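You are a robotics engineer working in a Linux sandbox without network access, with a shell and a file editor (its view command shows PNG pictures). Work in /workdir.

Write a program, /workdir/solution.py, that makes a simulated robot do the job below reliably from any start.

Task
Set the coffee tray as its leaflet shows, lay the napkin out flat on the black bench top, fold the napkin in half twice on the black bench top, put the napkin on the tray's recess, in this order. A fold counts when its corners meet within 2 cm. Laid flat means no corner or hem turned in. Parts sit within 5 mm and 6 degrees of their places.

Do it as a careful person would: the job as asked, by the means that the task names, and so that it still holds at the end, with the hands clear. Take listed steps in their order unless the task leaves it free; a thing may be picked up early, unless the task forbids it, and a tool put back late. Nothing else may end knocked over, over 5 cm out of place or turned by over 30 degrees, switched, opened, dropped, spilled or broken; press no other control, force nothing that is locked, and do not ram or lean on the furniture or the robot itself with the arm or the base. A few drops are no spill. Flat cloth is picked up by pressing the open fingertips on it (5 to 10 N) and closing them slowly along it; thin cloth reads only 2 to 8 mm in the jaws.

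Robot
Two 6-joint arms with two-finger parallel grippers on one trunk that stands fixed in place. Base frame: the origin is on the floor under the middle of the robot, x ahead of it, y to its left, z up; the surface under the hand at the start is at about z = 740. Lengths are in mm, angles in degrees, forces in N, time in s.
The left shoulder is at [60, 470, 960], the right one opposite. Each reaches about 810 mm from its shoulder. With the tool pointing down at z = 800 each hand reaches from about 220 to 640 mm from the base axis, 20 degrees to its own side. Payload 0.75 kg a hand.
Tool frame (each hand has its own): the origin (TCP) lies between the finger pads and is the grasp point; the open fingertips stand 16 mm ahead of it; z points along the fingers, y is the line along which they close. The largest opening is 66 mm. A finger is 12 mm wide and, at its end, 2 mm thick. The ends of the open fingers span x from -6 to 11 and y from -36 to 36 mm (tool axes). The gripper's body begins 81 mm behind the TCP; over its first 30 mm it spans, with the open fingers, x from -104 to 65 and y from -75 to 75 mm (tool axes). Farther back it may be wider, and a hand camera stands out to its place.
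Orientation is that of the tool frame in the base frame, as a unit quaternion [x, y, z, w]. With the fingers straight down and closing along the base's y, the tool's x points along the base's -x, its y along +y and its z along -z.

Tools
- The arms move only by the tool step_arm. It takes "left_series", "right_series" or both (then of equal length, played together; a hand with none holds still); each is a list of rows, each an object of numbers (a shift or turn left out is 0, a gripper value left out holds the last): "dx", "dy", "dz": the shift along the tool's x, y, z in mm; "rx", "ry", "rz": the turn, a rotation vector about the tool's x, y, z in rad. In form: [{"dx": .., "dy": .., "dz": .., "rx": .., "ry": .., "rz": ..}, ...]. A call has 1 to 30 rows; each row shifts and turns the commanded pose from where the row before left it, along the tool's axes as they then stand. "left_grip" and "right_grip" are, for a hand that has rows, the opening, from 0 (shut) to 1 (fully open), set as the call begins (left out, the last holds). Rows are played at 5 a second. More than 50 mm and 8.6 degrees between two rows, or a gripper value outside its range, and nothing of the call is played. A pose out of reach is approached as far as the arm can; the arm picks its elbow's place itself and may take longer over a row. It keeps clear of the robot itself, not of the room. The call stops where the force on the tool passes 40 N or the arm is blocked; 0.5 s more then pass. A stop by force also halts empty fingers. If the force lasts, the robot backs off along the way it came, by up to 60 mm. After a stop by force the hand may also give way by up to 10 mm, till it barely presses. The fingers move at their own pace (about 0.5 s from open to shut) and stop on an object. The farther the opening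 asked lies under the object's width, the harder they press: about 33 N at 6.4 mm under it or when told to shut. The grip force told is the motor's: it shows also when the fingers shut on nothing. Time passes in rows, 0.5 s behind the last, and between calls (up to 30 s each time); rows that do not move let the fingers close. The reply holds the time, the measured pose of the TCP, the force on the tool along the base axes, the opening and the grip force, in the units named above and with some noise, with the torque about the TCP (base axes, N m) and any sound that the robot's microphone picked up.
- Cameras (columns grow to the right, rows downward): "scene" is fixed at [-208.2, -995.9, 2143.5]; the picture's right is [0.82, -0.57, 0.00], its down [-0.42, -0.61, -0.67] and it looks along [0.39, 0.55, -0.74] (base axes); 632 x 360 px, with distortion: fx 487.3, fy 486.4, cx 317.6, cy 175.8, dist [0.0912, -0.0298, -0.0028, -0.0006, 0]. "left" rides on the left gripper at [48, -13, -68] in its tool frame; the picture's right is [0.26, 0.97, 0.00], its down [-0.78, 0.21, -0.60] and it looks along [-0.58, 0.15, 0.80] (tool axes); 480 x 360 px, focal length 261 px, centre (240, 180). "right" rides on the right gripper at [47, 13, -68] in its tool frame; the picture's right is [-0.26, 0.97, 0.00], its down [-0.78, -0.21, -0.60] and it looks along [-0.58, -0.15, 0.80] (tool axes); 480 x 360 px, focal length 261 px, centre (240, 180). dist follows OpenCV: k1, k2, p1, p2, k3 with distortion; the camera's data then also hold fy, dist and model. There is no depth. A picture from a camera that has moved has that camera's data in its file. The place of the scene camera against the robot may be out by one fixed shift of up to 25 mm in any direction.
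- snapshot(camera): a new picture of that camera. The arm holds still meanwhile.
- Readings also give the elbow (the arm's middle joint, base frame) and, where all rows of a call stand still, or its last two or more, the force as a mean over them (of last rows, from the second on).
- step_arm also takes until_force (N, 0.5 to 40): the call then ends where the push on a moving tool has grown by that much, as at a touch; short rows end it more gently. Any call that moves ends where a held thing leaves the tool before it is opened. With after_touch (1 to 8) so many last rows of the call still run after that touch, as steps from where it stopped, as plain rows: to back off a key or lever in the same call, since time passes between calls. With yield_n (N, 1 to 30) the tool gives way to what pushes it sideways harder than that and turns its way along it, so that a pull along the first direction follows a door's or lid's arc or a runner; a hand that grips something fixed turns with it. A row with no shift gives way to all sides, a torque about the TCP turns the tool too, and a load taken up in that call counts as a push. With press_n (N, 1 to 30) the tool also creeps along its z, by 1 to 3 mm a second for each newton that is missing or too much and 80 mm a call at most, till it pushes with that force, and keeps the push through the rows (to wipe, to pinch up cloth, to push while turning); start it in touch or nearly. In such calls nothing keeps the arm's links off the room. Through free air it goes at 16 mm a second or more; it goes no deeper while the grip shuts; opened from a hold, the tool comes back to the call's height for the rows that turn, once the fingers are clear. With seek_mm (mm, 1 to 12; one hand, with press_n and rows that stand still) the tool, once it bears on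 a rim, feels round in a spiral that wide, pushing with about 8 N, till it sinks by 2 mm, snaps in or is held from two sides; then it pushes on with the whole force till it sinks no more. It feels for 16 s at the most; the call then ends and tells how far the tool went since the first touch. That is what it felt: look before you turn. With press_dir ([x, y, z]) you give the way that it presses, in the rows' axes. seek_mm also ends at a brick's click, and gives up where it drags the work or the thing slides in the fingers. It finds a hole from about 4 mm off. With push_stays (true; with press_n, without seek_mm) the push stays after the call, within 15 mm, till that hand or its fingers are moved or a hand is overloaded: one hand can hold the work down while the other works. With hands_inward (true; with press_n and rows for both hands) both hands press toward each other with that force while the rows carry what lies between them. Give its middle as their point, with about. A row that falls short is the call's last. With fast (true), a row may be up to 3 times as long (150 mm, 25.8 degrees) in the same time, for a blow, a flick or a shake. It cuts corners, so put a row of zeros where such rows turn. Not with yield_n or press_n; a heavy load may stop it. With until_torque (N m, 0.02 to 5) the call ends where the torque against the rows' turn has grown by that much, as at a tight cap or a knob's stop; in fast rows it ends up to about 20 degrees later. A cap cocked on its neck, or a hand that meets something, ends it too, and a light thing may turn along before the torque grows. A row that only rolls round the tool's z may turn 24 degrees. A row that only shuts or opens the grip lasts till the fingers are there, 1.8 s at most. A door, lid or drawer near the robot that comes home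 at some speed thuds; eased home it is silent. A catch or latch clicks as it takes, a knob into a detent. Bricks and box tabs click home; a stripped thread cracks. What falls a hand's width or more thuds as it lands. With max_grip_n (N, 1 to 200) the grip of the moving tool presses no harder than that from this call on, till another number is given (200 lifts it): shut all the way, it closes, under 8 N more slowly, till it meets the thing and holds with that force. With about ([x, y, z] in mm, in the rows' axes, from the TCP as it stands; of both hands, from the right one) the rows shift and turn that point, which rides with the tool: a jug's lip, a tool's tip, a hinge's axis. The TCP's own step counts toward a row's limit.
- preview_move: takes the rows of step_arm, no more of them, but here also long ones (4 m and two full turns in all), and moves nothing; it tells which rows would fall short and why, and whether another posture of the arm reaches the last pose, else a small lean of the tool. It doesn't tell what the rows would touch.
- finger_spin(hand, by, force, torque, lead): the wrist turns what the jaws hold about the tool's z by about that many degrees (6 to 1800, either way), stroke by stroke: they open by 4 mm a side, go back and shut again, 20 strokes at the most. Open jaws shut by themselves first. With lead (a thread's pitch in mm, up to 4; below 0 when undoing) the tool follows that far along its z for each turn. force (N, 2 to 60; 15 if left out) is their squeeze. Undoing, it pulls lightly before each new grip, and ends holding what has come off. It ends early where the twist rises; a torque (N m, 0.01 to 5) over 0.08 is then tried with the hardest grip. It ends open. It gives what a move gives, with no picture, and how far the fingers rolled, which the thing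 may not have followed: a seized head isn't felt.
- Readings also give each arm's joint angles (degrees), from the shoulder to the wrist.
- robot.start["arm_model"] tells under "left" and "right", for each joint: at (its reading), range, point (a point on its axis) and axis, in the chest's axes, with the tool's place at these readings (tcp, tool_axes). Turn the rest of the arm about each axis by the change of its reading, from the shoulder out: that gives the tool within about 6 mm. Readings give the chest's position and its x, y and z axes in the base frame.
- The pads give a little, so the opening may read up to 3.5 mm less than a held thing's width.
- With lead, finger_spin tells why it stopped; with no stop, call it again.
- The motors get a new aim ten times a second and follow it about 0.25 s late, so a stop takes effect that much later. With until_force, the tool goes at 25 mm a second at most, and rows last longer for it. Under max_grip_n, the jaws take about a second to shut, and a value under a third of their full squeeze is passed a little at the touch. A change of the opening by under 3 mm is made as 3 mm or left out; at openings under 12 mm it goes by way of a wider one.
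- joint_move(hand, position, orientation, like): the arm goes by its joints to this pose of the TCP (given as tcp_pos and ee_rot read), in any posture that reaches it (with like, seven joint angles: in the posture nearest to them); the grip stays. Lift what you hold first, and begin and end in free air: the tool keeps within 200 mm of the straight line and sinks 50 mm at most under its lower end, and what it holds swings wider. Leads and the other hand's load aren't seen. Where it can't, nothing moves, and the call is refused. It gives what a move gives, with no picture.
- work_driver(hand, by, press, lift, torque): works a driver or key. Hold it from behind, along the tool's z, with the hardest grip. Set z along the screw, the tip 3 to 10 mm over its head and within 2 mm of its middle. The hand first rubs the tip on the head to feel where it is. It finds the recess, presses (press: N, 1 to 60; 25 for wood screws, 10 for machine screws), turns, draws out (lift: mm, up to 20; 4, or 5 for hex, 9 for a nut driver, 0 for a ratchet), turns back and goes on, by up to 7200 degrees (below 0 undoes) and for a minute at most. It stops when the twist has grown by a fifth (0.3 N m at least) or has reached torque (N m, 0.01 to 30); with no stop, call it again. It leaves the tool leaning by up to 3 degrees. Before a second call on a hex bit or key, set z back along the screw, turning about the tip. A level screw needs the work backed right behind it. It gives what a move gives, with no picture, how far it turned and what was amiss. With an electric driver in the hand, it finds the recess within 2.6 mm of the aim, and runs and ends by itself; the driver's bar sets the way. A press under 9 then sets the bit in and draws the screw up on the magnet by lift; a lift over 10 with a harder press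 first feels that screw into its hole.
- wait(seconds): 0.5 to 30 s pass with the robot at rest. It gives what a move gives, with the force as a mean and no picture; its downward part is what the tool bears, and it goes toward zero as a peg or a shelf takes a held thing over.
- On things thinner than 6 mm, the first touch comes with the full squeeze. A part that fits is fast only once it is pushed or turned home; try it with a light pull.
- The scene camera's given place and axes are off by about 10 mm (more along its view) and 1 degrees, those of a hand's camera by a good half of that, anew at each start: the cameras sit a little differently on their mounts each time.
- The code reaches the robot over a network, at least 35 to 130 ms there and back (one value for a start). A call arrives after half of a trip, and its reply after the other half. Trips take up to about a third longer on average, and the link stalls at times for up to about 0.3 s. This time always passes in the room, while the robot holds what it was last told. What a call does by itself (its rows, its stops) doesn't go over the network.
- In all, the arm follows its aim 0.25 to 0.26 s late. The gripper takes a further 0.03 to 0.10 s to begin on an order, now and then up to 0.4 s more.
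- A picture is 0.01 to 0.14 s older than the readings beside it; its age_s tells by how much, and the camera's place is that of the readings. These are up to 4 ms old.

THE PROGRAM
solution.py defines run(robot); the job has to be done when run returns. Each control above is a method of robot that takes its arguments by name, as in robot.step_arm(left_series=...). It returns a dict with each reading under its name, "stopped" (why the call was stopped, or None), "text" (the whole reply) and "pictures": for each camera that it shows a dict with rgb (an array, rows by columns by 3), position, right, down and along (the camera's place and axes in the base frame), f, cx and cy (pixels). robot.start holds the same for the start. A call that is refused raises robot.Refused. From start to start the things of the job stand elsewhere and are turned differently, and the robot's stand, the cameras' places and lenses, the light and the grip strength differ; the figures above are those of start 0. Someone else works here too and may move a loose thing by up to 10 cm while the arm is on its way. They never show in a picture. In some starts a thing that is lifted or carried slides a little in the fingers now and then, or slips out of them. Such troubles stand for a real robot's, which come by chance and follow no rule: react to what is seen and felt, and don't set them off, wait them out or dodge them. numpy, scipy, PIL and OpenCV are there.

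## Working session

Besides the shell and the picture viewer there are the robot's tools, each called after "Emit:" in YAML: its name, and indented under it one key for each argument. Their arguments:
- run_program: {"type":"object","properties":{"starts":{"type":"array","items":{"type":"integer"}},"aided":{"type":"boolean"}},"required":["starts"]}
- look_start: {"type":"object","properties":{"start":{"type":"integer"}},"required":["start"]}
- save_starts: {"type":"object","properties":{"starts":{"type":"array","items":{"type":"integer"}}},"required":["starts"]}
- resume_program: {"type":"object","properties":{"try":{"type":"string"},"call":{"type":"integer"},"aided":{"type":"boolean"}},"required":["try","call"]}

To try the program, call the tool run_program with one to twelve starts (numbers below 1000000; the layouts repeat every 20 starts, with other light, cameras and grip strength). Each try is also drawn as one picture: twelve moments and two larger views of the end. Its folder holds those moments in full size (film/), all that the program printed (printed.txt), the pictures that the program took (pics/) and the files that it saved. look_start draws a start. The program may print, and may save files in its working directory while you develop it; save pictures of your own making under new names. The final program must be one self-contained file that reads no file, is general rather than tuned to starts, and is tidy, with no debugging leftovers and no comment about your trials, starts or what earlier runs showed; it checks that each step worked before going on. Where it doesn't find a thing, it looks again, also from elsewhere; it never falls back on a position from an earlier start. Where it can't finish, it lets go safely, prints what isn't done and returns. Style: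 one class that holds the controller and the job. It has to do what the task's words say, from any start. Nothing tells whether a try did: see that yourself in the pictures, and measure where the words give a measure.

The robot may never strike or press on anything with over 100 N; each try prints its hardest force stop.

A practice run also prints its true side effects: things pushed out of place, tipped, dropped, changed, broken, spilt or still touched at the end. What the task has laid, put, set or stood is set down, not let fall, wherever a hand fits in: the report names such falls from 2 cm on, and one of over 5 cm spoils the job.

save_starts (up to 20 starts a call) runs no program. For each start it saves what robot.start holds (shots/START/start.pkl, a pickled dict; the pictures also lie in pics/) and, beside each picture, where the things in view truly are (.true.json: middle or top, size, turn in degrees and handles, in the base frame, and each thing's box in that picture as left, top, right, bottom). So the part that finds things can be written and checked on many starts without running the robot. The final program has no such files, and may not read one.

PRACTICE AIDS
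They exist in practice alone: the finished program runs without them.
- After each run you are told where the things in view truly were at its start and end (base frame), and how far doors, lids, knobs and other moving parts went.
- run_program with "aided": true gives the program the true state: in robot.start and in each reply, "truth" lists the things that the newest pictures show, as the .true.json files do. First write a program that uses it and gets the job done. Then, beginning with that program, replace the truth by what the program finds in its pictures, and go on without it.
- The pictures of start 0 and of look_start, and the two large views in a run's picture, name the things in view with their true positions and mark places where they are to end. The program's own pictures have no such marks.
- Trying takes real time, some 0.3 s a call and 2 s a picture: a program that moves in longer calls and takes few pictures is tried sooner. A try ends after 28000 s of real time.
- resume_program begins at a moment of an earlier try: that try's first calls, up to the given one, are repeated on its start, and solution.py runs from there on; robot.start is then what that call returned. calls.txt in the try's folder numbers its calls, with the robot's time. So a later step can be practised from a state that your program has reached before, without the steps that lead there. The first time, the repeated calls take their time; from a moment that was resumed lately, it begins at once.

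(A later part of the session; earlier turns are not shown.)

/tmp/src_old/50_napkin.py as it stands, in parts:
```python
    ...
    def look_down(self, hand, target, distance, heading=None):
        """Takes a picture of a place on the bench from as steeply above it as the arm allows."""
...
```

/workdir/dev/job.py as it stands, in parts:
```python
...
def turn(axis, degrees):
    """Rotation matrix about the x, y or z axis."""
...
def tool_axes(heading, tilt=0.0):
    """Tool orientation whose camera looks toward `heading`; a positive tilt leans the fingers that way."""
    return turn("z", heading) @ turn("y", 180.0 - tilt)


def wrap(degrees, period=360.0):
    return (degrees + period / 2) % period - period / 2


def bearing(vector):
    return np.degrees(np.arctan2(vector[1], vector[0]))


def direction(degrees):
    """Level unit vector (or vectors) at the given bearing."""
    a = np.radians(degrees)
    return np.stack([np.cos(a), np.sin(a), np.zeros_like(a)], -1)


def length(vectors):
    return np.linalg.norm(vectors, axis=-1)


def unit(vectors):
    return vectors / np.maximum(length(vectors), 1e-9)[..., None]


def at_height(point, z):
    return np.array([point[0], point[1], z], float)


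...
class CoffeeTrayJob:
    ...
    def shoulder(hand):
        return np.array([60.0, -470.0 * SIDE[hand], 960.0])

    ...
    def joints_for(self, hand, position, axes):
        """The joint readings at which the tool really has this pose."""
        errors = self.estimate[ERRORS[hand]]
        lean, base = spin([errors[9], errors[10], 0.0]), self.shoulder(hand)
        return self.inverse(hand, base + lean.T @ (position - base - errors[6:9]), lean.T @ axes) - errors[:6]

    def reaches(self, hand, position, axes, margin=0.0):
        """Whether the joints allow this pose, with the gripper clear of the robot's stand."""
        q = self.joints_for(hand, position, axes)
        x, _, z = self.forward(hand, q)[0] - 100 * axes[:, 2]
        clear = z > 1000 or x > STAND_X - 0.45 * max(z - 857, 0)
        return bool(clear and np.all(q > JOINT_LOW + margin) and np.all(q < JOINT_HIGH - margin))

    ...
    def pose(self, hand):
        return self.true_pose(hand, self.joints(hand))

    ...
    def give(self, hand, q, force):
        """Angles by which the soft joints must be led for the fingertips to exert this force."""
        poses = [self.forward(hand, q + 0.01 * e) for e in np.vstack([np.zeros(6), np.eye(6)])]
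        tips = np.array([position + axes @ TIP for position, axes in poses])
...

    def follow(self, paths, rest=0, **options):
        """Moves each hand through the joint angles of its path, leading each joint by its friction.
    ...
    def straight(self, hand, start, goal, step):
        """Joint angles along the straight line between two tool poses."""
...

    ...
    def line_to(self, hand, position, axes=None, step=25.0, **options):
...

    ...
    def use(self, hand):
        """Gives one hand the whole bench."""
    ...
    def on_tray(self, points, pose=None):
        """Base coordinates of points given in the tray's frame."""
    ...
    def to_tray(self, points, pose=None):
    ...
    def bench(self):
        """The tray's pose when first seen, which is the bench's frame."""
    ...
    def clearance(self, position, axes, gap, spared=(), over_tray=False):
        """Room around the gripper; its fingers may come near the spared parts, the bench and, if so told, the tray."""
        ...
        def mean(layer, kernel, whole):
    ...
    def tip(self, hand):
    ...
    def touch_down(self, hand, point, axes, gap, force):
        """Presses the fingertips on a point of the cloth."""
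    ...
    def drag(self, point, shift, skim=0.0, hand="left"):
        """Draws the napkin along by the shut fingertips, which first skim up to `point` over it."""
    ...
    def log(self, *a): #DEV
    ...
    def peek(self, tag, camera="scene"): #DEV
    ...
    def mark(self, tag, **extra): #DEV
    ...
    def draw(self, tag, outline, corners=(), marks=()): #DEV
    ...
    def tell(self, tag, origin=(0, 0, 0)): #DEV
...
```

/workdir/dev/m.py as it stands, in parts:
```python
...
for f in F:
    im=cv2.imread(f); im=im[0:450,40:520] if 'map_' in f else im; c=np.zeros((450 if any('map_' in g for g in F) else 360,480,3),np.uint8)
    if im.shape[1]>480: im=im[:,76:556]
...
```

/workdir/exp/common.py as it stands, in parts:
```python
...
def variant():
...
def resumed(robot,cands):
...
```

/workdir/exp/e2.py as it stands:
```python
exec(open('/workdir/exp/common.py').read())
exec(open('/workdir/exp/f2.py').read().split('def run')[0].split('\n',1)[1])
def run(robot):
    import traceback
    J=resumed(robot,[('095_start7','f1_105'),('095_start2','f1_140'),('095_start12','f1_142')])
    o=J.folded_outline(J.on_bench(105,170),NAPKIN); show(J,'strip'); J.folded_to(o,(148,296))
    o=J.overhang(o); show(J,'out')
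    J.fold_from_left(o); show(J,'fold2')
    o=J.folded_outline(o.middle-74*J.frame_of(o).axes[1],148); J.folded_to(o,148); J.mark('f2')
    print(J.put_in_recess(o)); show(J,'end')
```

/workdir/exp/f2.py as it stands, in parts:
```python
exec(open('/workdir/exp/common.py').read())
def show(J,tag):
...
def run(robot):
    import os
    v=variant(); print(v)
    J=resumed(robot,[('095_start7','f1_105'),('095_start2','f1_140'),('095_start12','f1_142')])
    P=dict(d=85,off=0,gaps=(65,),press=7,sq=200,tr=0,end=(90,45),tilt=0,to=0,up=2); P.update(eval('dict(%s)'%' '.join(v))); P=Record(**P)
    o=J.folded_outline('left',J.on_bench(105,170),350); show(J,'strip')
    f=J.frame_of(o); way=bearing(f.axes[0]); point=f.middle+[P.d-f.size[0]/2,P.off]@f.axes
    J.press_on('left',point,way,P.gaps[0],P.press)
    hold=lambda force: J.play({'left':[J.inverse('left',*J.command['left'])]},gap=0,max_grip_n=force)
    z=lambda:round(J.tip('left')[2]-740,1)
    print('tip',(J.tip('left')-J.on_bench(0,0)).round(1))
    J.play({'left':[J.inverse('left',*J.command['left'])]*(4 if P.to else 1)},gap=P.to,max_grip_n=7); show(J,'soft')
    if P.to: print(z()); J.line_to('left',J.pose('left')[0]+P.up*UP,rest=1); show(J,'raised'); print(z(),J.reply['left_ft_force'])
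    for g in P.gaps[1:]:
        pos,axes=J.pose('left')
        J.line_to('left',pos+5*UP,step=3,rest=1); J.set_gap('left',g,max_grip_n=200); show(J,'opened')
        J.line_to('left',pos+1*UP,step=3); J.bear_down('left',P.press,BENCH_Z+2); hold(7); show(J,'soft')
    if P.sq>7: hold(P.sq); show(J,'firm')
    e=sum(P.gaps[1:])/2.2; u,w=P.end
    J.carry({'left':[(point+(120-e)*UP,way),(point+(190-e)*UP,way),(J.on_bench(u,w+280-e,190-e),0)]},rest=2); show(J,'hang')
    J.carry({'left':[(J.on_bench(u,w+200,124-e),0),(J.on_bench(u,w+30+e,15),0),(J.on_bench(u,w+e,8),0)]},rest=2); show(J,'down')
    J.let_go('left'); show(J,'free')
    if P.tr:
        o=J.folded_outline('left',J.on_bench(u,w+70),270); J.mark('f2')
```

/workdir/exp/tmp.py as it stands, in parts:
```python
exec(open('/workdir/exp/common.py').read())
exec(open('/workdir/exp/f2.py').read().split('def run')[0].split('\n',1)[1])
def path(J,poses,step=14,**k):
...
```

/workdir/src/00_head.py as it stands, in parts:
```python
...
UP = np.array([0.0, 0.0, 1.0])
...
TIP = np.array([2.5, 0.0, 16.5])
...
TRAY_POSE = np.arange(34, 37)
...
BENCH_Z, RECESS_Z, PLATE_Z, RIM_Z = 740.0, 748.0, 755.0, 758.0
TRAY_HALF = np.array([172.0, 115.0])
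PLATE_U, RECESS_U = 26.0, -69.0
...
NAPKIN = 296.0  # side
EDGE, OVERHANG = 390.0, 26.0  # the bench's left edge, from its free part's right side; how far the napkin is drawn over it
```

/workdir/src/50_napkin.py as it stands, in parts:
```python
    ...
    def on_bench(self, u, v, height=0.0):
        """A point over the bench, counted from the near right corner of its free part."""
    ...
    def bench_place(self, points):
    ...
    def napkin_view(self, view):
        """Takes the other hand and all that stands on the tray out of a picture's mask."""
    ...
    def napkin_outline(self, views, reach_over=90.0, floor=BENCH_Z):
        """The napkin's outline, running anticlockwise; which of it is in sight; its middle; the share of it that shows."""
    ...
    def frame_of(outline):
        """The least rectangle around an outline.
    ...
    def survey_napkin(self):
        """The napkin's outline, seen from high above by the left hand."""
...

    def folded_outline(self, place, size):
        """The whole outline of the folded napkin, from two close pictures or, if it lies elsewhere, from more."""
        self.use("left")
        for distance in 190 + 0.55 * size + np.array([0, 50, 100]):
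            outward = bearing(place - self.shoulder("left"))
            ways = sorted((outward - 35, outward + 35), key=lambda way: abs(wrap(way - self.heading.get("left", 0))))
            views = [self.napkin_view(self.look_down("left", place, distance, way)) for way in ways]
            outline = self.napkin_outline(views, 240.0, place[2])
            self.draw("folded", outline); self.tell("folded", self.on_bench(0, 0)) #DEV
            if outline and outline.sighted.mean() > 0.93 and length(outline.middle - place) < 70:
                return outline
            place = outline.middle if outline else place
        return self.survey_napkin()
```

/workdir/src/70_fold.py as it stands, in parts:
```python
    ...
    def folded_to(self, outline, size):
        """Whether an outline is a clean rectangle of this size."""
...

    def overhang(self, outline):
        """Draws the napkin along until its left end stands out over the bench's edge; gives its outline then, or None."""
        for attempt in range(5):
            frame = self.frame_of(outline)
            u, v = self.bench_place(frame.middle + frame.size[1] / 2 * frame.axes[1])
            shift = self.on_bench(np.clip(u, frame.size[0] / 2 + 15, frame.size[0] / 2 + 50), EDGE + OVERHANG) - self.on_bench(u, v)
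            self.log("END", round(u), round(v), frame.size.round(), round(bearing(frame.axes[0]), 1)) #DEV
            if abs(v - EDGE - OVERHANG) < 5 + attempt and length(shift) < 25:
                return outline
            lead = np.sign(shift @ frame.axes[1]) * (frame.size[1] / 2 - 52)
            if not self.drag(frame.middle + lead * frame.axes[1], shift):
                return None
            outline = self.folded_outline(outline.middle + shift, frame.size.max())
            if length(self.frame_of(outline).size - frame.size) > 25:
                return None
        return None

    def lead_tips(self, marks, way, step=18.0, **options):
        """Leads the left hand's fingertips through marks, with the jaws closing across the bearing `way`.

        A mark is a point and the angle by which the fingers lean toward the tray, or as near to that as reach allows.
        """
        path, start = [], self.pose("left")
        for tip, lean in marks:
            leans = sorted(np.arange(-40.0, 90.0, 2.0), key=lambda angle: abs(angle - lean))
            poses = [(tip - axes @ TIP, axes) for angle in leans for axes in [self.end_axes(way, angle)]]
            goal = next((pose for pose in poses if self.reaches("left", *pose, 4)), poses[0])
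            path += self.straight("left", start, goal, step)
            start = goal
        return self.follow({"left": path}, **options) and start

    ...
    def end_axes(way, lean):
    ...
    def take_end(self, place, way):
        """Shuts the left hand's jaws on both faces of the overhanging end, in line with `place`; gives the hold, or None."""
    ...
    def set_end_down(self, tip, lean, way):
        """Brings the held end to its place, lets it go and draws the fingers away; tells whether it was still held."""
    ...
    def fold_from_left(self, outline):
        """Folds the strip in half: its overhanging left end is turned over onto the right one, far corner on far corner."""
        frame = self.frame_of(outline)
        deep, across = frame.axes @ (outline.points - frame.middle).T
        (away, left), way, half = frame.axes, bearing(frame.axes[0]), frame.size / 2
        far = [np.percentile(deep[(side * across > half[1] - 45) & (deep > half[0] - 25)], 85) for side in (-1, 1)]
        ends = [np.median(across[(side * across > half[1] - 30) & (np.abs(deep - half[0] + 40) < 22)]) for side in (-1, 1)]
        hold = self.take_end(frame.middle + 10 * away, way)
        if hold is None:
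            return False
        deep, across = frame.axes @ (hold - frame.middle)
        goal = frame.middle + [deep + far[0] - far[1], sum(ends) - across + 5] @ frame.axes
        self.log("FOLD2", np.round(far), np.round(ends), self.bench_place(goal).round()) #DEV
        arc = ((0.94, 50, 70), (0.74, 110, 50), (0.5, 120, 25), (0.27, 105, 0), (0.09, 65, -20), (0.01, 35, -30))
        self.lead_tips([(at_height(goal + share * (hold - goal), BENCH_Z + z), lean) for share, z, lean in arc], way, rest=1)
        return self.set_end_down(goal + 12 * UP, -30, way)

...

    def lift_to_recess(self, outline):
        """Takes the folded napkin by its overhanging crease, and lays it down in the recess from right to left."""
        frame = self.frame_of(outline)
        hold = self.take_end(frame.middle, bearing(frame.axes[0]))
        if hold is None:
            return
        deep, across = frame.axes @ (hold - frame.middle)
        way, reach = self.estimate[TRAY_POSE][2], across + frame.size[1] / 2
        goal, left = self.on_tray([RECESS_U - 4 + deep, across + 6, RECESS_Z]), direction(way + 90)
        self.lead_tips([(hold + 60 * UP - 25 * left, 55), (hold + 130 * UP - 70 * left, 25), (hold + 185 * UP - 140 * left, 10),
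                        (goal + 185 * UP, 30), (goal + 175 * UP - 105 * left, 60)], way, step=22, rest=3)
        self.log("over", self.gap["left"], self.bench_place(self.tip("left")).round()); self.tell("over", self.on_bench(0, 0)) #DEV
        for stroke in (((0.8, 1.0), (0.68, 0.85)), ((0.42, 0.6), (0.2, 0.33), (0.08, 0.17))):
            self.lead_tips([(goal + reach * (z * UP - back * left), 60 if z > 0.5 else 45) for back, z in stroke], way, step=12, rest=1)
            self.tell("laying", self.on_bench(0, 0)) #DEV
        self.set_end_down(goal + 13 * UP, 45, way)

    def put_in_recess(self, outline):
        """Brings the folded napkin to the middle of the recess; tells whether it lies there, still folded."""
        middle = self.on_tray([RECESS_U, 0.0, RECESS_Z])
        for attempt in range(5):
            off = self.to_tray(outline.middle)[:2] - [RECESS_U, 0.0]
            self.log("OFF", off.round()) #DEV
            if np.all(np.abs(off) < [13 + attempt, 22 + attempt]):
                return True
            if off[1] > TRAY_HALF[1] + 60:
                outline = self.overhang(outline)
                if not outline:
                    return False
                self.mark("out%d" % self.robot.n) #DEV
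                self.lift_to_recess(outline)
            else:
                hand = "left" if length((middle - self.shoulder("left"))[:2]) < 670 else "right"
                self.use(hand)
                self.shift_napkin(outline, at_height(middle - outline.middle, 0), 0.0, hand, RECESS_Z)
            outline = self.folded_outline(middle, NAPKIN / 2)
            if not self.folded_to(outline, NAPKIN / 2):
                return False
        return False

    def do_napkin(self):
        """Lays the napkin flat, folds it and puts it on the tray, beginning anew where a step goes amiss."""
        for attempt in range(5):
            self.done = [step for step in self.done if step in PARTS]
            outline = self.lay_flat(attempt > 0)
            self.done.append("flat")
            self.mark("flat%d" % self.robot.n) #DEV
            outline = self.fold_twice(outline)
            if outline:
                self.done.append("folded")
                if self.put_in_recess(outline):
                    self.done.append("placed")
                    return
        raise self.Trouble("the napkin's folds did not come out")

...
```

View /tmp/m.png

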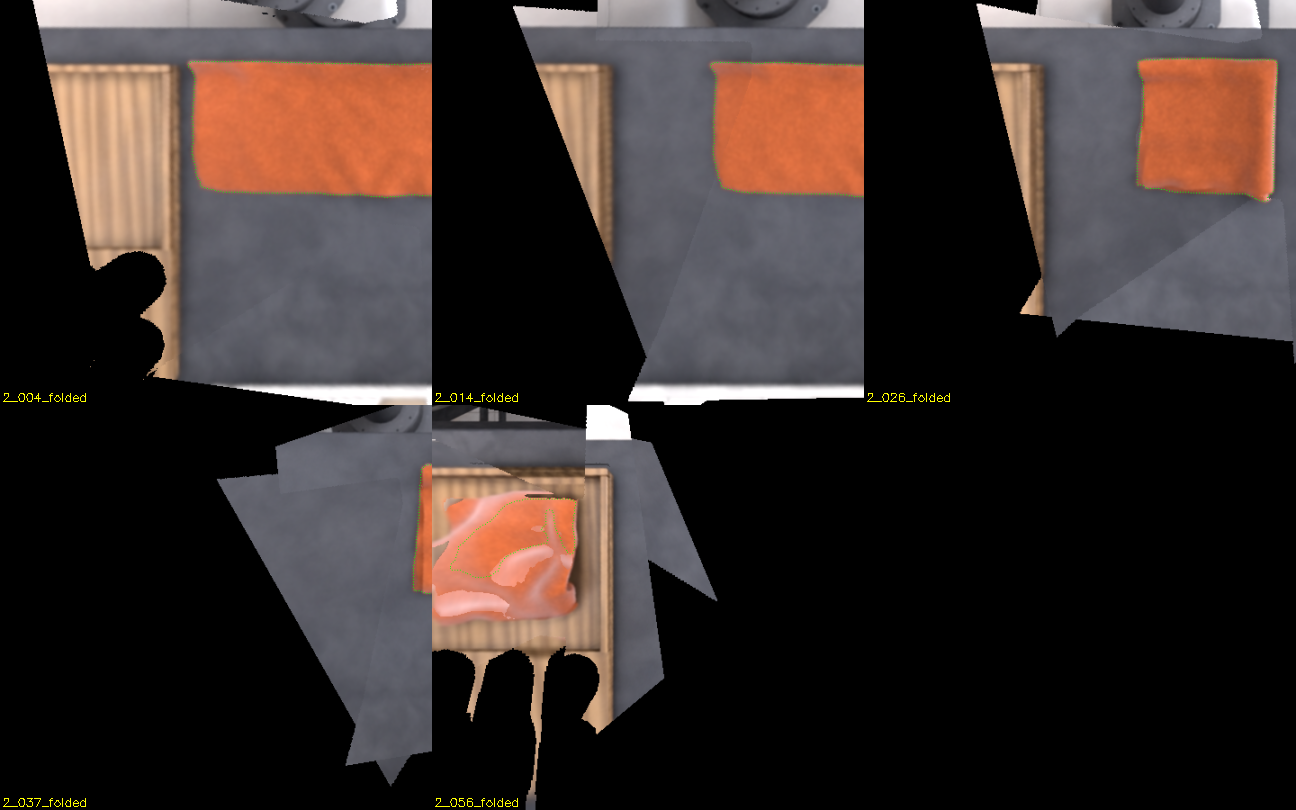

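```bash
cd /workdir; python3 - <<'EOF'
p='src/70_fold.py'; s=open(p).read()
s=s.replace("sum(ends) - across + 5]","sum(ends) - across + 14]")
a=s.index('    def lift_to_recess(self'); b=s.index('    def do_napkin(self')
new='''    def lift_to_recess(self, outline):
        """Takes the folded napkin by its overhanging crease, and lays it as far into the recess as it hangs straight."""
        frame = self.frame_of(outline)
        hold = self.take_end(frame.middle, bearing(frame.axes[0]))
        if hold is None:
            return
        deep, across = frame.axes @ (hold - frame.middle)
        way, hang = self.estimate[TRAY_POSE][2], across + frame.size[1] / 2
        left, axes = direction(way + 90), self.end_axes(way, self.LEAN)
        stroke = hang * np.array([z * UP - back * left for back, z in
                                  ((0.88, 1.25), (0.86, 0.98), (0.68, 0.85), (0.42, 0.62), (0.2, 0.36), (0.06, 0.2))])
        for short in np.arange(0.0, 130.0, 5.0):
            goal = self.on_tray([RECESS_U - 4 + deep, across + short, RECESS_Z])
            if self.reaches("left", goal + stroke[0] - axes @ TIP, axes, 4):
                break
        self.lead_tips([(hold + 60 * UP - 25 * left, 50), (hold + 130 * UP - 70 * left, 15), (hold + 185 * UP - 140 * left, 0),
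                        (goal + stroke[0] + 20 * UP + 70 * left, 0), (goal + stroke[0], 0)], way, step=22, rest=4)
        self.log("over", short, self.gap["left"], self.bench_place(self.tip("left")).round()); self.tell("over", self.on_bench(0, 0)) #DEV
        self.lead_tips(list(zip(goal + stroke[1:], (0, 0, 15, 30, 40))), way, step=12, rest=1)
        self.tell("laying", self.on_bench(0, 0)) #DEV
        self.set_end_down(goal + (13 if short < 25 else 20) * UP, 42, way)

    def put_in_recess(self, outline):
        """Brings the folded napkin to the middle of the recess; tells whether it lies there, still folded."""
        middle = self.on_tray([RECESS_U, 0.0, RECESS_Z])
        for attempt in range(6):
            off = self.to_tray(outline.middle)[:2] - [RECESS_U, 0.0]
            self.log("OFF", off.round()) #DEV
            if np.all(np.abs(off) < [11 + attempt, 18 + attempt]):
                return self.folded_to(outline, NAPKIN / 2)
            if off[1] > TRAY_HALF[1] + 60:
                outline = self.folded_to(outline, NAPKIN / 2) and self.overhang(outline)
                if not outline:
                    return False
                self.mark("out%d" % self.robot.n) #DEV
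                self.lift_to_recess(outline)
            else:
                shift = at_height(middle - outline.middle, 0)
                self.drag(at_height(outline.middle + 42 * unit(shift), RECESS_Z + 5), shift, hand="right")
            outline = self.folded_outline(middle + 20 * direction(90), NAPKIN / 2, "right")
        return False

'''
s=s[:a]+new+s[b:]
open(p,'w').write(s)
p='src/50_napkin.py'; s=open(p).read()
a=s.index('    def folded_outline')
s=s[:a]+'''    def folded_outline(self, place, size, hand="left"):
        """The whole outline of the folded napkin, from two close pictures or, if it lies elsewhere, from more."""
        self.use(hand)
        for distance in 190 + 0.55 * size + np.array([0, 50, 100]):
            outward = bearing(place - self.shoulder(hand))
            ways = sorted((outward - 35, outward + 35), key=lambda way: abs(wrap(way - self.heading.get(hand, 0))))
            views = [self.napkin_view(self.look_down(hand, place, distance, way)) for way in ways]
            outline = self.napkin_outline(views, 240.0, place[2])
            self.draw("folded", outline); self.tell("folded", self.on_bench(0, 0)) #DEV
            if outline and outline.sighted.mean() > 0.93 and length(outline.middle - place) < 90:
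                return outline
            place = outline.middle if outline else place
        self.use("left")
        return self.survey_napkin()
'''
open(p,'w').write(s)
p='dev/m.py'; s=open(p).read()
s=s.replace("im=im[0:450,40:520] if 'map_' in f else im","im=(im[0:450,40:520] if im.shape[1]<600 else im[0:450,0:480] if im[:,100].mean()>im[:,560].mean() else im[0:450,220:700]) if 'map_' in f else im")
open(p,'w').write(s)
EOF
sed -i "s/^    o=J.folded_outline(J.on_bench(105,170),NAPKIN)/    J.LEAN=int(variant()[0])\n&/" exp/e2.py; printf '28\n20\n' > dev/queue.txt;  python3 dev/build.py exp/e2.py | sort -u
```

```text
UNDEFINED show in run
```

Emit:
resume_program:
  try: "095_start2"
  call: 140
  aided: true

```text
start 2: the program ran to its end; ended at 403 s after 80 calls; force stops 0; side effects: none; picture: runs/109_start2/film.png
truly, at the start (base frame, mm): small water glass middle [723.0, -265.0, 776.0], turned 140.0 degrees; brass candle dish middle [681.0, -425.0, 746.0], turned 75.0 degrees; mini pumpkin middle [696.0, -350.0, 763.0], turned 99.0 degrees; red sugar pot middle [354.0, -461.0, 759.0], turned -77.0 degrees; little cream jug middle [536.0, -343.0, 766.0], turned 96.0 degrees; little saucer middle [430.0, -359.0, 748.0], turned 71.0 degrees; green coffee cup middle [300.0, -361.0, 765.0], turned -79.0 degrees; wooden sugar lid middle [494.0, -455.0, 753.0], turned -147.0 degrees; night light candle middle [602.0, -407.0, 751.0], turned 108.0 degrees; napkin middle [416.0, 140.0, 760.0], its own corners [[466.0, 237.0, 741.0], [413.0, 145.0, 741.0], [336.0, 71.0, 741.0], [308.0, 143.0, 741.0]], 22% lying open; black bench top top [545.0, -67.0, 740.0], turned 90.0 degrees; tray's recess top [391.0, -172.0, 748.0], turned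 -90.0 degrees; oak coffee tray middle [460.0, -172.0, 749.0], turned -90.0 degrees; pin frog middle [315.0, -535.0, 750.0], turned -90.0 degrees; raffia spool middle [395.0, -535.0, 754.0], turned -90.0 degrees; stem tape middle [475.0, -535.0, 749.0], turned -90.0 degrees
truly, at the end (base frame, mm): small water glass middle [723.0, -265.0, 776.0], turned 140.0 degrees; brass candle dish middle [681.0, -425.0, 746.0], turned 75.0 degrees; mini pumpkin middle [696.0, -350.0, 763.0], turned 99.0 degrees; red sugar pot middle [354.0, -461.0, 759.0], turned -77.0 degrees; little cream jug middle [536.0, -343.0, 766.0], turned 96.0 degrees; little saucer middle [430.0, -359.0, 748.0], turned 71.0 degrees; green coffee cup middle [300.0, -361.0, 765.0], turned -79.0 degrees; wooden sugar lid middle [494.0, -455.0, 753.0], turned -147.0 degrees; night light candle middle [602.0, -407.0, 751.0], turned 108.0 degrees; napkin middle [390.0, -162.0, 756.0], its own corners [[437.0, -209.0, 749.0], [466.0, -231.0, 751.0], [453.0, -247.0, 749.0], [433.0, -224.0, 749.0]], 26% lying open; black bench top top [545.0, -67.0, 740.0], turned 90.0 degrees; tray's recess top [391.0, -172.0, 748.0], turned -90.0 degrees; oak coffee tray middle [460.0, -172.0, 749.0], turned -90.0 degrees
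truly, parts that move: brown box inner wall turns from 90 (shut) to 0 (open) degrees: -0 at the start, -0 to -0 on the way, -0 at the end
('095_start2', 'f1_140') 0.7
strip     155  20  1 |  165  24  1 |  174 313  4 |  169 310  1 | top 15 gap 65.6 35.7 [11, 289, 7, 290] 294
out       157 118  1 |  167 122  1 |  178 411  1 |  174 407 -1 | top 16 gap 66.0 35.7 [11, 289, 6, 290] 294
fold2     157 119  1 |  166 122  1 |  165 110  1 |  165 123  9 | top 21 gap 24.0 35.7 [9, 12, 15, 12] 15
True
end       179-151  9 |  175-166  9 |  195-189  9 |  208-173 11 | top 41 gap 24.1 66.0 [16, 30, 21, 36] 41
```

```bash
cd /workdir; cat runs/109_start2/log.txt | cut -c1-170 | tail -n +6;  python3 dev/m.py 3 0.9 109_start2 'map_0[2-9]'
```

```text
 293.6 #18 end hold 2.0 [118.1 394.8] [1.2, 1.5, -0.2]
 293.6 #18 TRUTH end [[157, 118, 1], [173, 408, 0], [179, 410, 6], [167, 122, 1]] 0.51 756.0
 293.6 #18 FOLD2 [70. 73.] [-147.  151.] [110. 144.]
 301.9 #21 end down 2.0 [ 0.  -0.5  0.8]
 301.9 #21 TRUTH down [[157, 119, 1], [159, 124, 11], [155, 112, 3], [166, 122, 1]] 0.25 767.0
 310.1 #27 TRUTH folded [[157, 119, 1], [165, 123, 9], [165, 110, 1], [166, 122, 1]] 0.25 761.0
 310.1 #27 SHAPE [159. 149.] [ 8. 15.  5.  3.] fill 0.917 turn -3 true [9, 12, 12, 15, 12, 8]
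 310.1 #27 CHECKPOINT f2 call 27
 310.1 #27 OFF [-35. 304.]
 310.1 #27 SHAPE [159. 149.] [ 8. 15.  5.  3.] fill 0.917 turn -3 true [9, 12, 12, 15, 12, 8]
 310.1 #27 END 107 260 [159. 149.] -2.7
 326.0 #37 TRUTH folded [[158, 273, 1], [165, 278, 9], [167, 265, 1], [167, 277, 1]] 0.25 761.0
 326.0 #37 END 107 419 [156. 153.] -2.7
 326.0 #37 CHECKPOINT out37 call 37
 334.5 #41 end hold 8.2 [106.5 395.1] [1.2, 1.4, 0.9]
 334.5 #41 TRUTH end [[158, 273, 1], [166, 278, 9], [167, 266, 1], [167, 277, 1]] 0.25 760.0
 342.4 #43 over 125.0 2.2 [129. -52.]
 342.4 #43 TRUTH over [[159, -47, 42], [173, -59, 57], [157, -59, 28], [157, -53, 32]] 0.1 929.0
 346.8 #44 TRUTH laying [[165, -49, 18], [194, -47, 18], [164, -53, 8], [162, -45, 8]] 0.24 791.0
 349.3 #46 end down 2.2 [ 0.1  0.7 -1.2]
 349.3 #46 TRUTH down [[167, -40, 18], [199, -37, 24], [164, -53, 9], [163, -39, 8]] 0.24 784.0
 361.7 #53 TRUTH folded [[167, -40, 18], [199, -39, 24], [164, -53, 9], [163, -39, 9]] 0.25 773.0
 367.1 #57 TRUTH folded [[167, -40, 18], [199, -39, 24], [164, -53, 9], [163, -39, 9]] 0.25 773.0
 367.1 #57 OFF [ -9. 132.]
 383.2 #67 TRUTH folded [[171, -49, 9], [200, -69, 9], [185, -93, 9], [166, -70, 9]] 0.25 772.0
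 383.2 #67 OFF [-10. 106.]
 403.0 #80 TRUTH folded [[179, -151, 9], [208, -173, 11], [195, -189, 9], [175, -166, 9]] 0.26 781.0
 403.0 #80 OFF [-4.  4.]
 403.0 #80 SHAPE [152. 153.] [11. 16. 15.  5.] fill 0.890 turn -1 true [16, 21, 30, 36, 41, 34]
```

View /tmp/m.png

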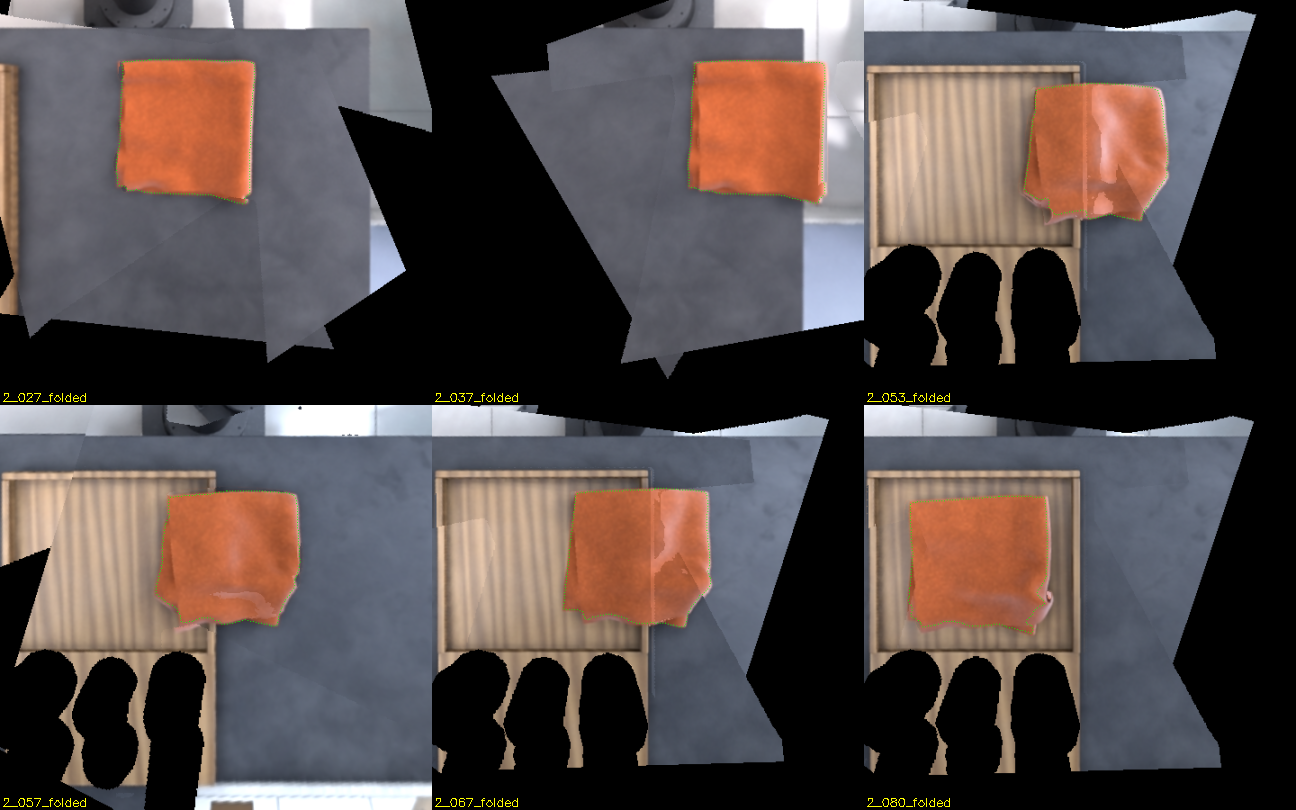

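```bash
cd /workdir; python3 - <<'EOF'
p='src/70_fold.py'; s=open(p).read()
a=s.index('    def overhang(self'); b=s.index('    def lead_tips(self')
s=s[:a]+'''    def steer(self, hand, point, shift, twist):
        """Shifts and turns the folded napkin under the open fingertips, which press on it about `point`."""
        outward, shares = bearing(point + shift / 2 - self.shoulder(hand)), np.linspace(0, 1, 2 + int(length(shift) / 10 + abs(twist) / 7))
        for tilt, aside in itertools.product(sorted(range(-30, 45, 3), key=abs), (0, -25, 25, -50, 50)):
            turns = [tool_axes(outward + aside + twist * (share - 0.5), tilt) for share in shares]
            poses = [(point + share * shift - axes @ TIP, axes) for share, axes in zip(shares, turns)]
            if all(self.reaches(hand, *pose, 3) for pose in poses) and all(self.clearance(*pose, 44, (), True) > 6 for pose in (poses[0], poses[-1])):
                self.touch_down(hand, point, turns[0], 44, 5.0)
                self.log("steer", hand, tilt, aside, (self.tip(hand) - point).round(1), self.reply[hand + "_ft_force"]) #DEV
                sunk = (self.tip(hand) - point)[2] * UP
                path = [self.joints_for(hand, position + sunk, axes) for position, axes in poses]
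                self.follow({hand: [q + self.give(hand, q, -5.0 * UP) for q in path]}, rest=1)
                self.line_to(hand, self.pose(hand)[0] + 45 * UP)
                self.heading[hand] = outward + aside + twist / 2
                return True
        return False

    def overhang(self, outline, out, quarters=0):
        """Brings the napkin, turned by so many quarters, to stand `out` over the bench's left edge; gives its outline then, or None."""
        for attempt in range(4):
            frame = self.frame_of(outline)
            size, twist = np.roll(frame.size, quarters), 90 * quarters + self.bench[2] - bearing(frame.axes[0])
            u, v = self.bench_place(frame.middle)
            goal = self.on_bench(np.clip(u, size[0] / 2 + 20, size[0] / 2 + 45), EDGE + out - size[1] / 2)
            self.log("END", round(u), round(v + size[1] / 2), frame.size.round(), round(bearing(frame.axes[0]), 1)) #DEV
            if np.all(np.abs(goal - frame.middle)[:2] < [20, 5 + attempt]) and abs(twist) < 7:
                return outline
            lead = (size[1] / 2 - 50 - out) * direction(90 + self.bench[2])
            point = frame.middle + turn("z", -twist) @ lead
            if not self.steer("left", point + 3 * UP, goal + lead - point, twist):
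                return None
            outline, quarters = self.folded_outline(goal, size.max()), 0
            if length(self.frame_of(outline).size - size) > 25:
                return None
        return None

'''+s[b:]
s=s.replace("and self.overhang(outline)\n        if not (outline and self.fold_from_left","and self.overhang(outline, 26)\n        if not (outline and self.fold_from_left")
a=s.index('    def lift_to_recess(self'); b=s.index('    def do_napkin(self')
new='''    def lift_to_recess(self, outline):
        """Takes the folded napkin by its overhanging hems, and lays it as far into the recess as it hangs straight."""
        frame = self.frame_of(outline)
        hold = self.take_end(frame.middle + self.P.du * frame.axes[0], bearing(frame.axes[0]))
        if hold is None:
            return
        deep, across = frame.axes @ (hold - frame.middle)
        way, hang = self.estimate[TRAY_POSE][2], across + frame.size[1] / 2
        left, axes = direction(way + 90), self.end_axes(way, self.P.lean)
        stroke = hang * np.array([z * UP - back * left for back, z in
                                  ((0.86, 1.15), (0.84, 0.98), (0.68, 0.85), (0.42, 0.62), (0.2, 0.36), (0.06, 0.2))])
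        for short in np.arange(0.0, 130.0, 5.0):
            goal = self.on_tray([RECESS_U - 4 + deep, across + short, RECESS_Z])
            if self.reaches("left", goal + stroke[0] - axes @ TIP, axes, 4):
                break
        self.lead_tips([(hold + 60 * UP - 25 * left, 50), (hold + 120 * UP - 70 * left, 15), (hold + 170 * UP - 140 * left, 0),
                        (goal + stroke[0] + 20 * UP + 70 * left, 0), (goal + stroke[0], 0)], way, step=22, rest=4)
        self.log("over", short, self.gap["left"], self.bench_place(self.tip("left")).round()); self.tell("over", self.on_bench(0, 0)); self.peek("over", "left") #DEV
        self.lead_tips(list(zip(goal + stroke[1:], (0, 0, 15, 30, 40))), way, step=12, rest=1)
        self.tell("laying", self.on_bench(0, 0)) #DEV
        self.set_end_down(goal + (13 if short < 25 else 20) * UP, 45, way)

    def put_in_recess(self, outline):
        """Brings the folded napkin to the middle of the recess; tells whether it lies there, still folded."""
        middle, quarters = self.on_tray([RECESS_U, 0.0, RECESS_Z]), 1
        for attempt in range(6):
            frame = self.frame_of(outline)
            off, twist = self.to_tray(frame.middle)[:2] - [RECESS_U, 0.0], self.estimate[TRAY_POSE][2] - bearing(frame.axes[0])
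            self.log("OFF", off.round(), round(twist)) #DEV
            if np.all(np.abs(off) < [11 + attempt, 18 + attempt]) and abs(twist) < 7 + attempt:
                return self.folded_to(outline, NAPKIN / 2)
            if off[1] > TRAY_HALF[1] + 60:
                outline, quarters = self.folded_to(outline, NAPKIN / 2) and self.overhang(outline, self.P.out, quarters), 0
                if not outline:
                    return False
                self.mark("out%d" % self.robot.n) #DEV
                self.lift_to_recess(outline)
            else:
                lead = np.clip(off[1] - 45, 0, 55) * frame.axes[1]
                point = at_height(frame.middle - lead, RECESS_Z)
                self.steer("right", point + 5 * UP, middle - turn("z", twist) @ lead - point, twist)
            outline = self.folded_outline(middle + 20 * direction(90), NAPKIN / 2, "right")
        return False

'''
s=s[:a]+new+s[b:]
open(p,'w').write(s)
p='src/00_head.py'; s=open(p).read()
s=s.replace("EDGE, OVERHANG = 390.0, 26.0  # the bench's left edge, from its free part's right side; how far the napkin is drawn over it\n","EDGE = 390.0  # the bench's left edge, from the right side of its free part\n")
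open(p,'w').write(s)
EOF
cat > exp/e2.py <<'EOF'
exec(open('/workdir/exp/common.py').read())
exec(open('/workdir/exp/f2.py').read().split('def run')[0].split('\n',1)[1])
def run(robot):
    import traceback
    J=resumed(robot,[('095_start7','f1_105'),('095_start2','f1_140'),('095_start12','f1_142')])
    v=variant(); print(v); P=dict(du=15,lean=45,out=34); P.update(eval('dict(%s)'%' '.join(v))); J.P=Record(**P)
    o=J.folded_outline(J.on_bench(105,170),NAPKIN); show(J,'strip'); J.folded_to(o,(148,296))
    o=J.overhang(o,26); show(J,'out')
    J.fold_from_left(o); show(J,'fold2')
    o=J.folded_outline(o.middle-74*J.frame_of(o).axes[1],148); J.folded_to(o,148); J.mark('f2')
    print(J.put_in_recess(o)); show(J,'end')
EOF
printf 'lean=58\n' > dev/queue.txt;  python3 dev/build.py exp/e2.py | sort -u
```

```text
UNDEFINED show in run
```

Emit:
resume_program:
  try: "095_start2"
  call: 140
  aided: true

```text
start 2: the program ran to its end; ended at 407 s after 83 calls; force stops 0; side effects: none; picture: runs/110_start2/film.png
truly, at the start (base frame, mm): small water glass middle [723.0, -265.0, 776.0], turned 140.0 degrees; brass candle dish middle [681.0, -425.0, 746.0], turned 75.0 degrees; mini pumpkin middle [696.0, -350.0, 763.0], turned 99.0 degrees; red sugar pot middle [354.0, -461.0, 759.0], turned -77.0 degrees; little cream jug middle [536.0, -343.0, 766.0], turned 96.0 degrees; little saucer middle [430.0, -359.0, 748.0], turned 71.0 degrees; green coffee cup middle [300.0, -361.0, 765.0], turned -79.0 degrees; wooden sugar lid middle [494.0, -455.0, 753.0], turned -147.0 degrees; night light candle middle [602.0, -407.0, 751.0], turned 108.0 degrees; napkin middle [416.0, 140.0, 760.0], its own corners [[466.0, 237.0, 741.0],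 [413.0, 145.0, 741.0], [336.0, 71.0, 741.0], [308.0, 143.0, 741.0]], 22% lying open; black bench top top [545.0, -67.0, 740.0], turned 90.0 degrees; tray's recess top [391.0, -172.0, 748.0], turned -90.0 degrees; oak coffee tray middle [460.0, -172.0, 749.0], turned -90.0 degrees; pin frog middle [315.0, -535.0, 750.0], turned -90.0 degrees; raffia spool middle [395.0, -535.0, 754.0], turned -90.0 degrees; stem tape middle [475.0, -535.0, 749.0], turned -90.0 degrees
truly, at the end (base frame, mm): small water glass middle [723.0, -265.0, 776.0], turned 140.0 degrees; brass candle dish middle [681.0, -425.0, 746.0], turned 75.0 degrees; mini pumpkin middle [696.0, -350.0, 763.0], turned 99.0 degrees; red sugar pot middle [354.0, -461.0, 759.0], turned -77.0 degrees; little cream jug middle [536.0, -343.0, 766.0], turned 96.0 degrees; little saucer middle [430.0, -359.0, 748.0], turned 71.0 degrees; green coffee cup middle [300.0, -361.0, 765.0], turned -79.0 degrees; wooden sugar lid middle [494.0, -455.0, 753.0], turned -147.0 degrees; night light candle middle [602.0, -407.0, 751.0], turned 108.0 degrees; napkin middle [387.0, -167.0, 751.0], its own corners [[451.0, -94.0, 749.0], [445.0, -98.0, 754.0], [459.0, -97.0, 749.0], [450.0, -91.0, 749.0]], 27% lying open; black bench top top [545.0, -67.0, 740.0], turned 90.0 degrees; tray's recess top [391.0, -172.0, 748.0], turned -90.0 degrees; oak coffee tray middle [460.0, -172.0, 749.0], turned -90.0 degrees; raffia spool middle [395.0, -535.0, 754.0], turned -90.0 degrees; pin frog middle [315.0, -535.0, 750.0], turned -90.0 degrees; stem tape middle [475.0, -535.0, 749.0], turned -90.0 degrees
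truly, parts that move: brown box inner wall turns from 90 (shut) to 0 (open) degrees: -0 at the start, -0 to -0 on the way, -0 at the end
('095_start2', 'f1_140') 0.7
['lean=58']
strip     155  20  1 |  165  24  1 |  174 313  4 |  169 310  1 | top 15 gap 65.6 35.7 [11, 289, 7, 290] 294
out       157 119  1 |  166 123  1 |  174 413  1 |  169 409 -2 | top 16 gap 65.6 35.7 [10, 290, 7, 290] 294
fold2     157 120  1 |  166 123  1 |  163 113  1 |  165 126  8 | top 27 gap 24.0 35.7 [9, 10, 15, 12] 15
True
end       193 -36  9 |  192 -33  9 |  201 -39  9 |  187 -40 14 | top 24 gap 23.6 65.6 [3, 11, 15, 9] 15
```

```bash
cd /workdir; cat runs/110_start2/log.txt | cut -c1-170 | tail -n +3;  python3 dev/m.py 3 0.9 110_start2 '_0[2-9]'
```

```text
 269.2 #4 END 103 315 [151. 307.] -0.7
 281.7 #13 steer left 0 0 [-0.2  0.4  0.1] [0.4, 1.3, 8.0]
 291.6 #19 TRUTH folded [[157, 119, 1], [169, 409, -2], [174, 413, 1], [166, 123, 1]] 0.5 756.0
 291.6 #19 END 103 413 [149. 304.] -0.4
 300.9 #23 end hold 2.0 [114.4 394.7] [2.2, 1.0, 0.0]
 300.9 #23 TRUTH end [[157, 119, 1], [169, 409, -1], [174, 412, 5], [166, 123, 1]] 0.5 756.0
 300.9 #23 FOLD2 [70. 73.] [-146.  151.] [111. 146.]
 307.8 #25 end down 2.0 [ 0.6 -0.8  0.9]
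 307.8 #25 TRUTH down [[157, 120, 1], [160, 127, 11], [154, 114, 2], [166, 123, 1]] 0.25 768.0
 317.2 #31 TRUTH folded [[157, 120, 1], [165, 126, 8], [163, 113, 1], [166, 123, 1]] 0.25 767.0
 317.2 #31 SHAPE [159. 151.] [ 5. 18.  6.  4.] fill 0.913 turn -1 true [9, 10, 12, 15, 9, 8]
 317.2 #31 CHECKPOINT f2 call 31
 317.2 #31 OFF [-33. 303.] 1
 317.2 #31 SHAPE [159. 151.] [ 5. 18.  6.  4.] fill 0.913 turn -1 true [9, 10, 12, 15, 9, 8]
 317.2 #31 END 103 265 [159. 151.] -1.2
 325.1 #36 steer left 0 0 [0.6 0.8 1. ] [0.0, 0.0, 6.5]
 338.5 #43 TRUTH folded [[171, 398, 0], [164, 407, 8], [176, 405, -3], [167, 407, -1]] 0.26 758.0
 338.5 #43 END 105 413 [151. 150.] -1.4
 345.1 #48 steer left 0 0 [1.5 0.4 1.1] [0.8, -0.1, 5.9]
 353.2 #54 TRUTH folded [[169, 406, -8], [162, 416, -6], [174, 410, -14], [165, 412, -14]] 0.25 758.0
 353.2 #54 END 105 423 [150. 151.] -0.4
 353.2 #54 CHECKPOINT out54 call 54
 361.9 #58 end hold 2.7 [119.6 394.8] [1.0, 1.5, 3.5]
 361.9 #58 TRUTH end [[169, 408, -4], [160, 421, 3], [172, 416, -9], [164, 417, -6]] 0.25 758.0
 370.6 #60 over 40.0 2.7 [ 147. -136.]
 370.6 #60 TRUTH over [[191, -110, 138], [188, -111, 157], [196, -106, 140], [188, -104, 145]] 0.13 905.0
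 370.6 #61 TRUTH over [[449, -168, 878], [446, -169, 897], [454, -164, 880], [446, -162, 885]] 0.13 906.0
 374.5 #62 TRUTH laying [[192, -5, 24], [190, -13, 44], [200, -7, 30], [189, -3, 32]] 0.24 789.0
 377.0 #64 end down 2.7 [ 0.7  0.8 -0.4]
 377.0 #64 TRUTH down [[195, -6, 25], [185, -21, 52], [198, 0, 25], [191, 1, 31]] 0.25 792.0
 390.3 #71 TRUTH folded [[194, -6, 23], [189, -6, 29], [203, -1, 25], [192, 0, 28]] 0.26 770.0
 390.3 #71 OFF [ 3. 43.] -3
 398.5 #77 steer right 0 0 [-2.1 -2.6 -2.2] [0.8, 2.0, 6.9]
 407.2 #83 TRUTH folded [[193, -36, 9], [187, -40, 14], [201, -39, 9], [192, -33, 9]] 0.27 764.0
 407.2 #83 OFF [-2.  2.] -4
 407.2 #83 SHAPE [148. 155.] [ 8.  9. 11.  7.] fill 0.935 turn 3 true [3, 9, 11, 15, 9, 10]
```

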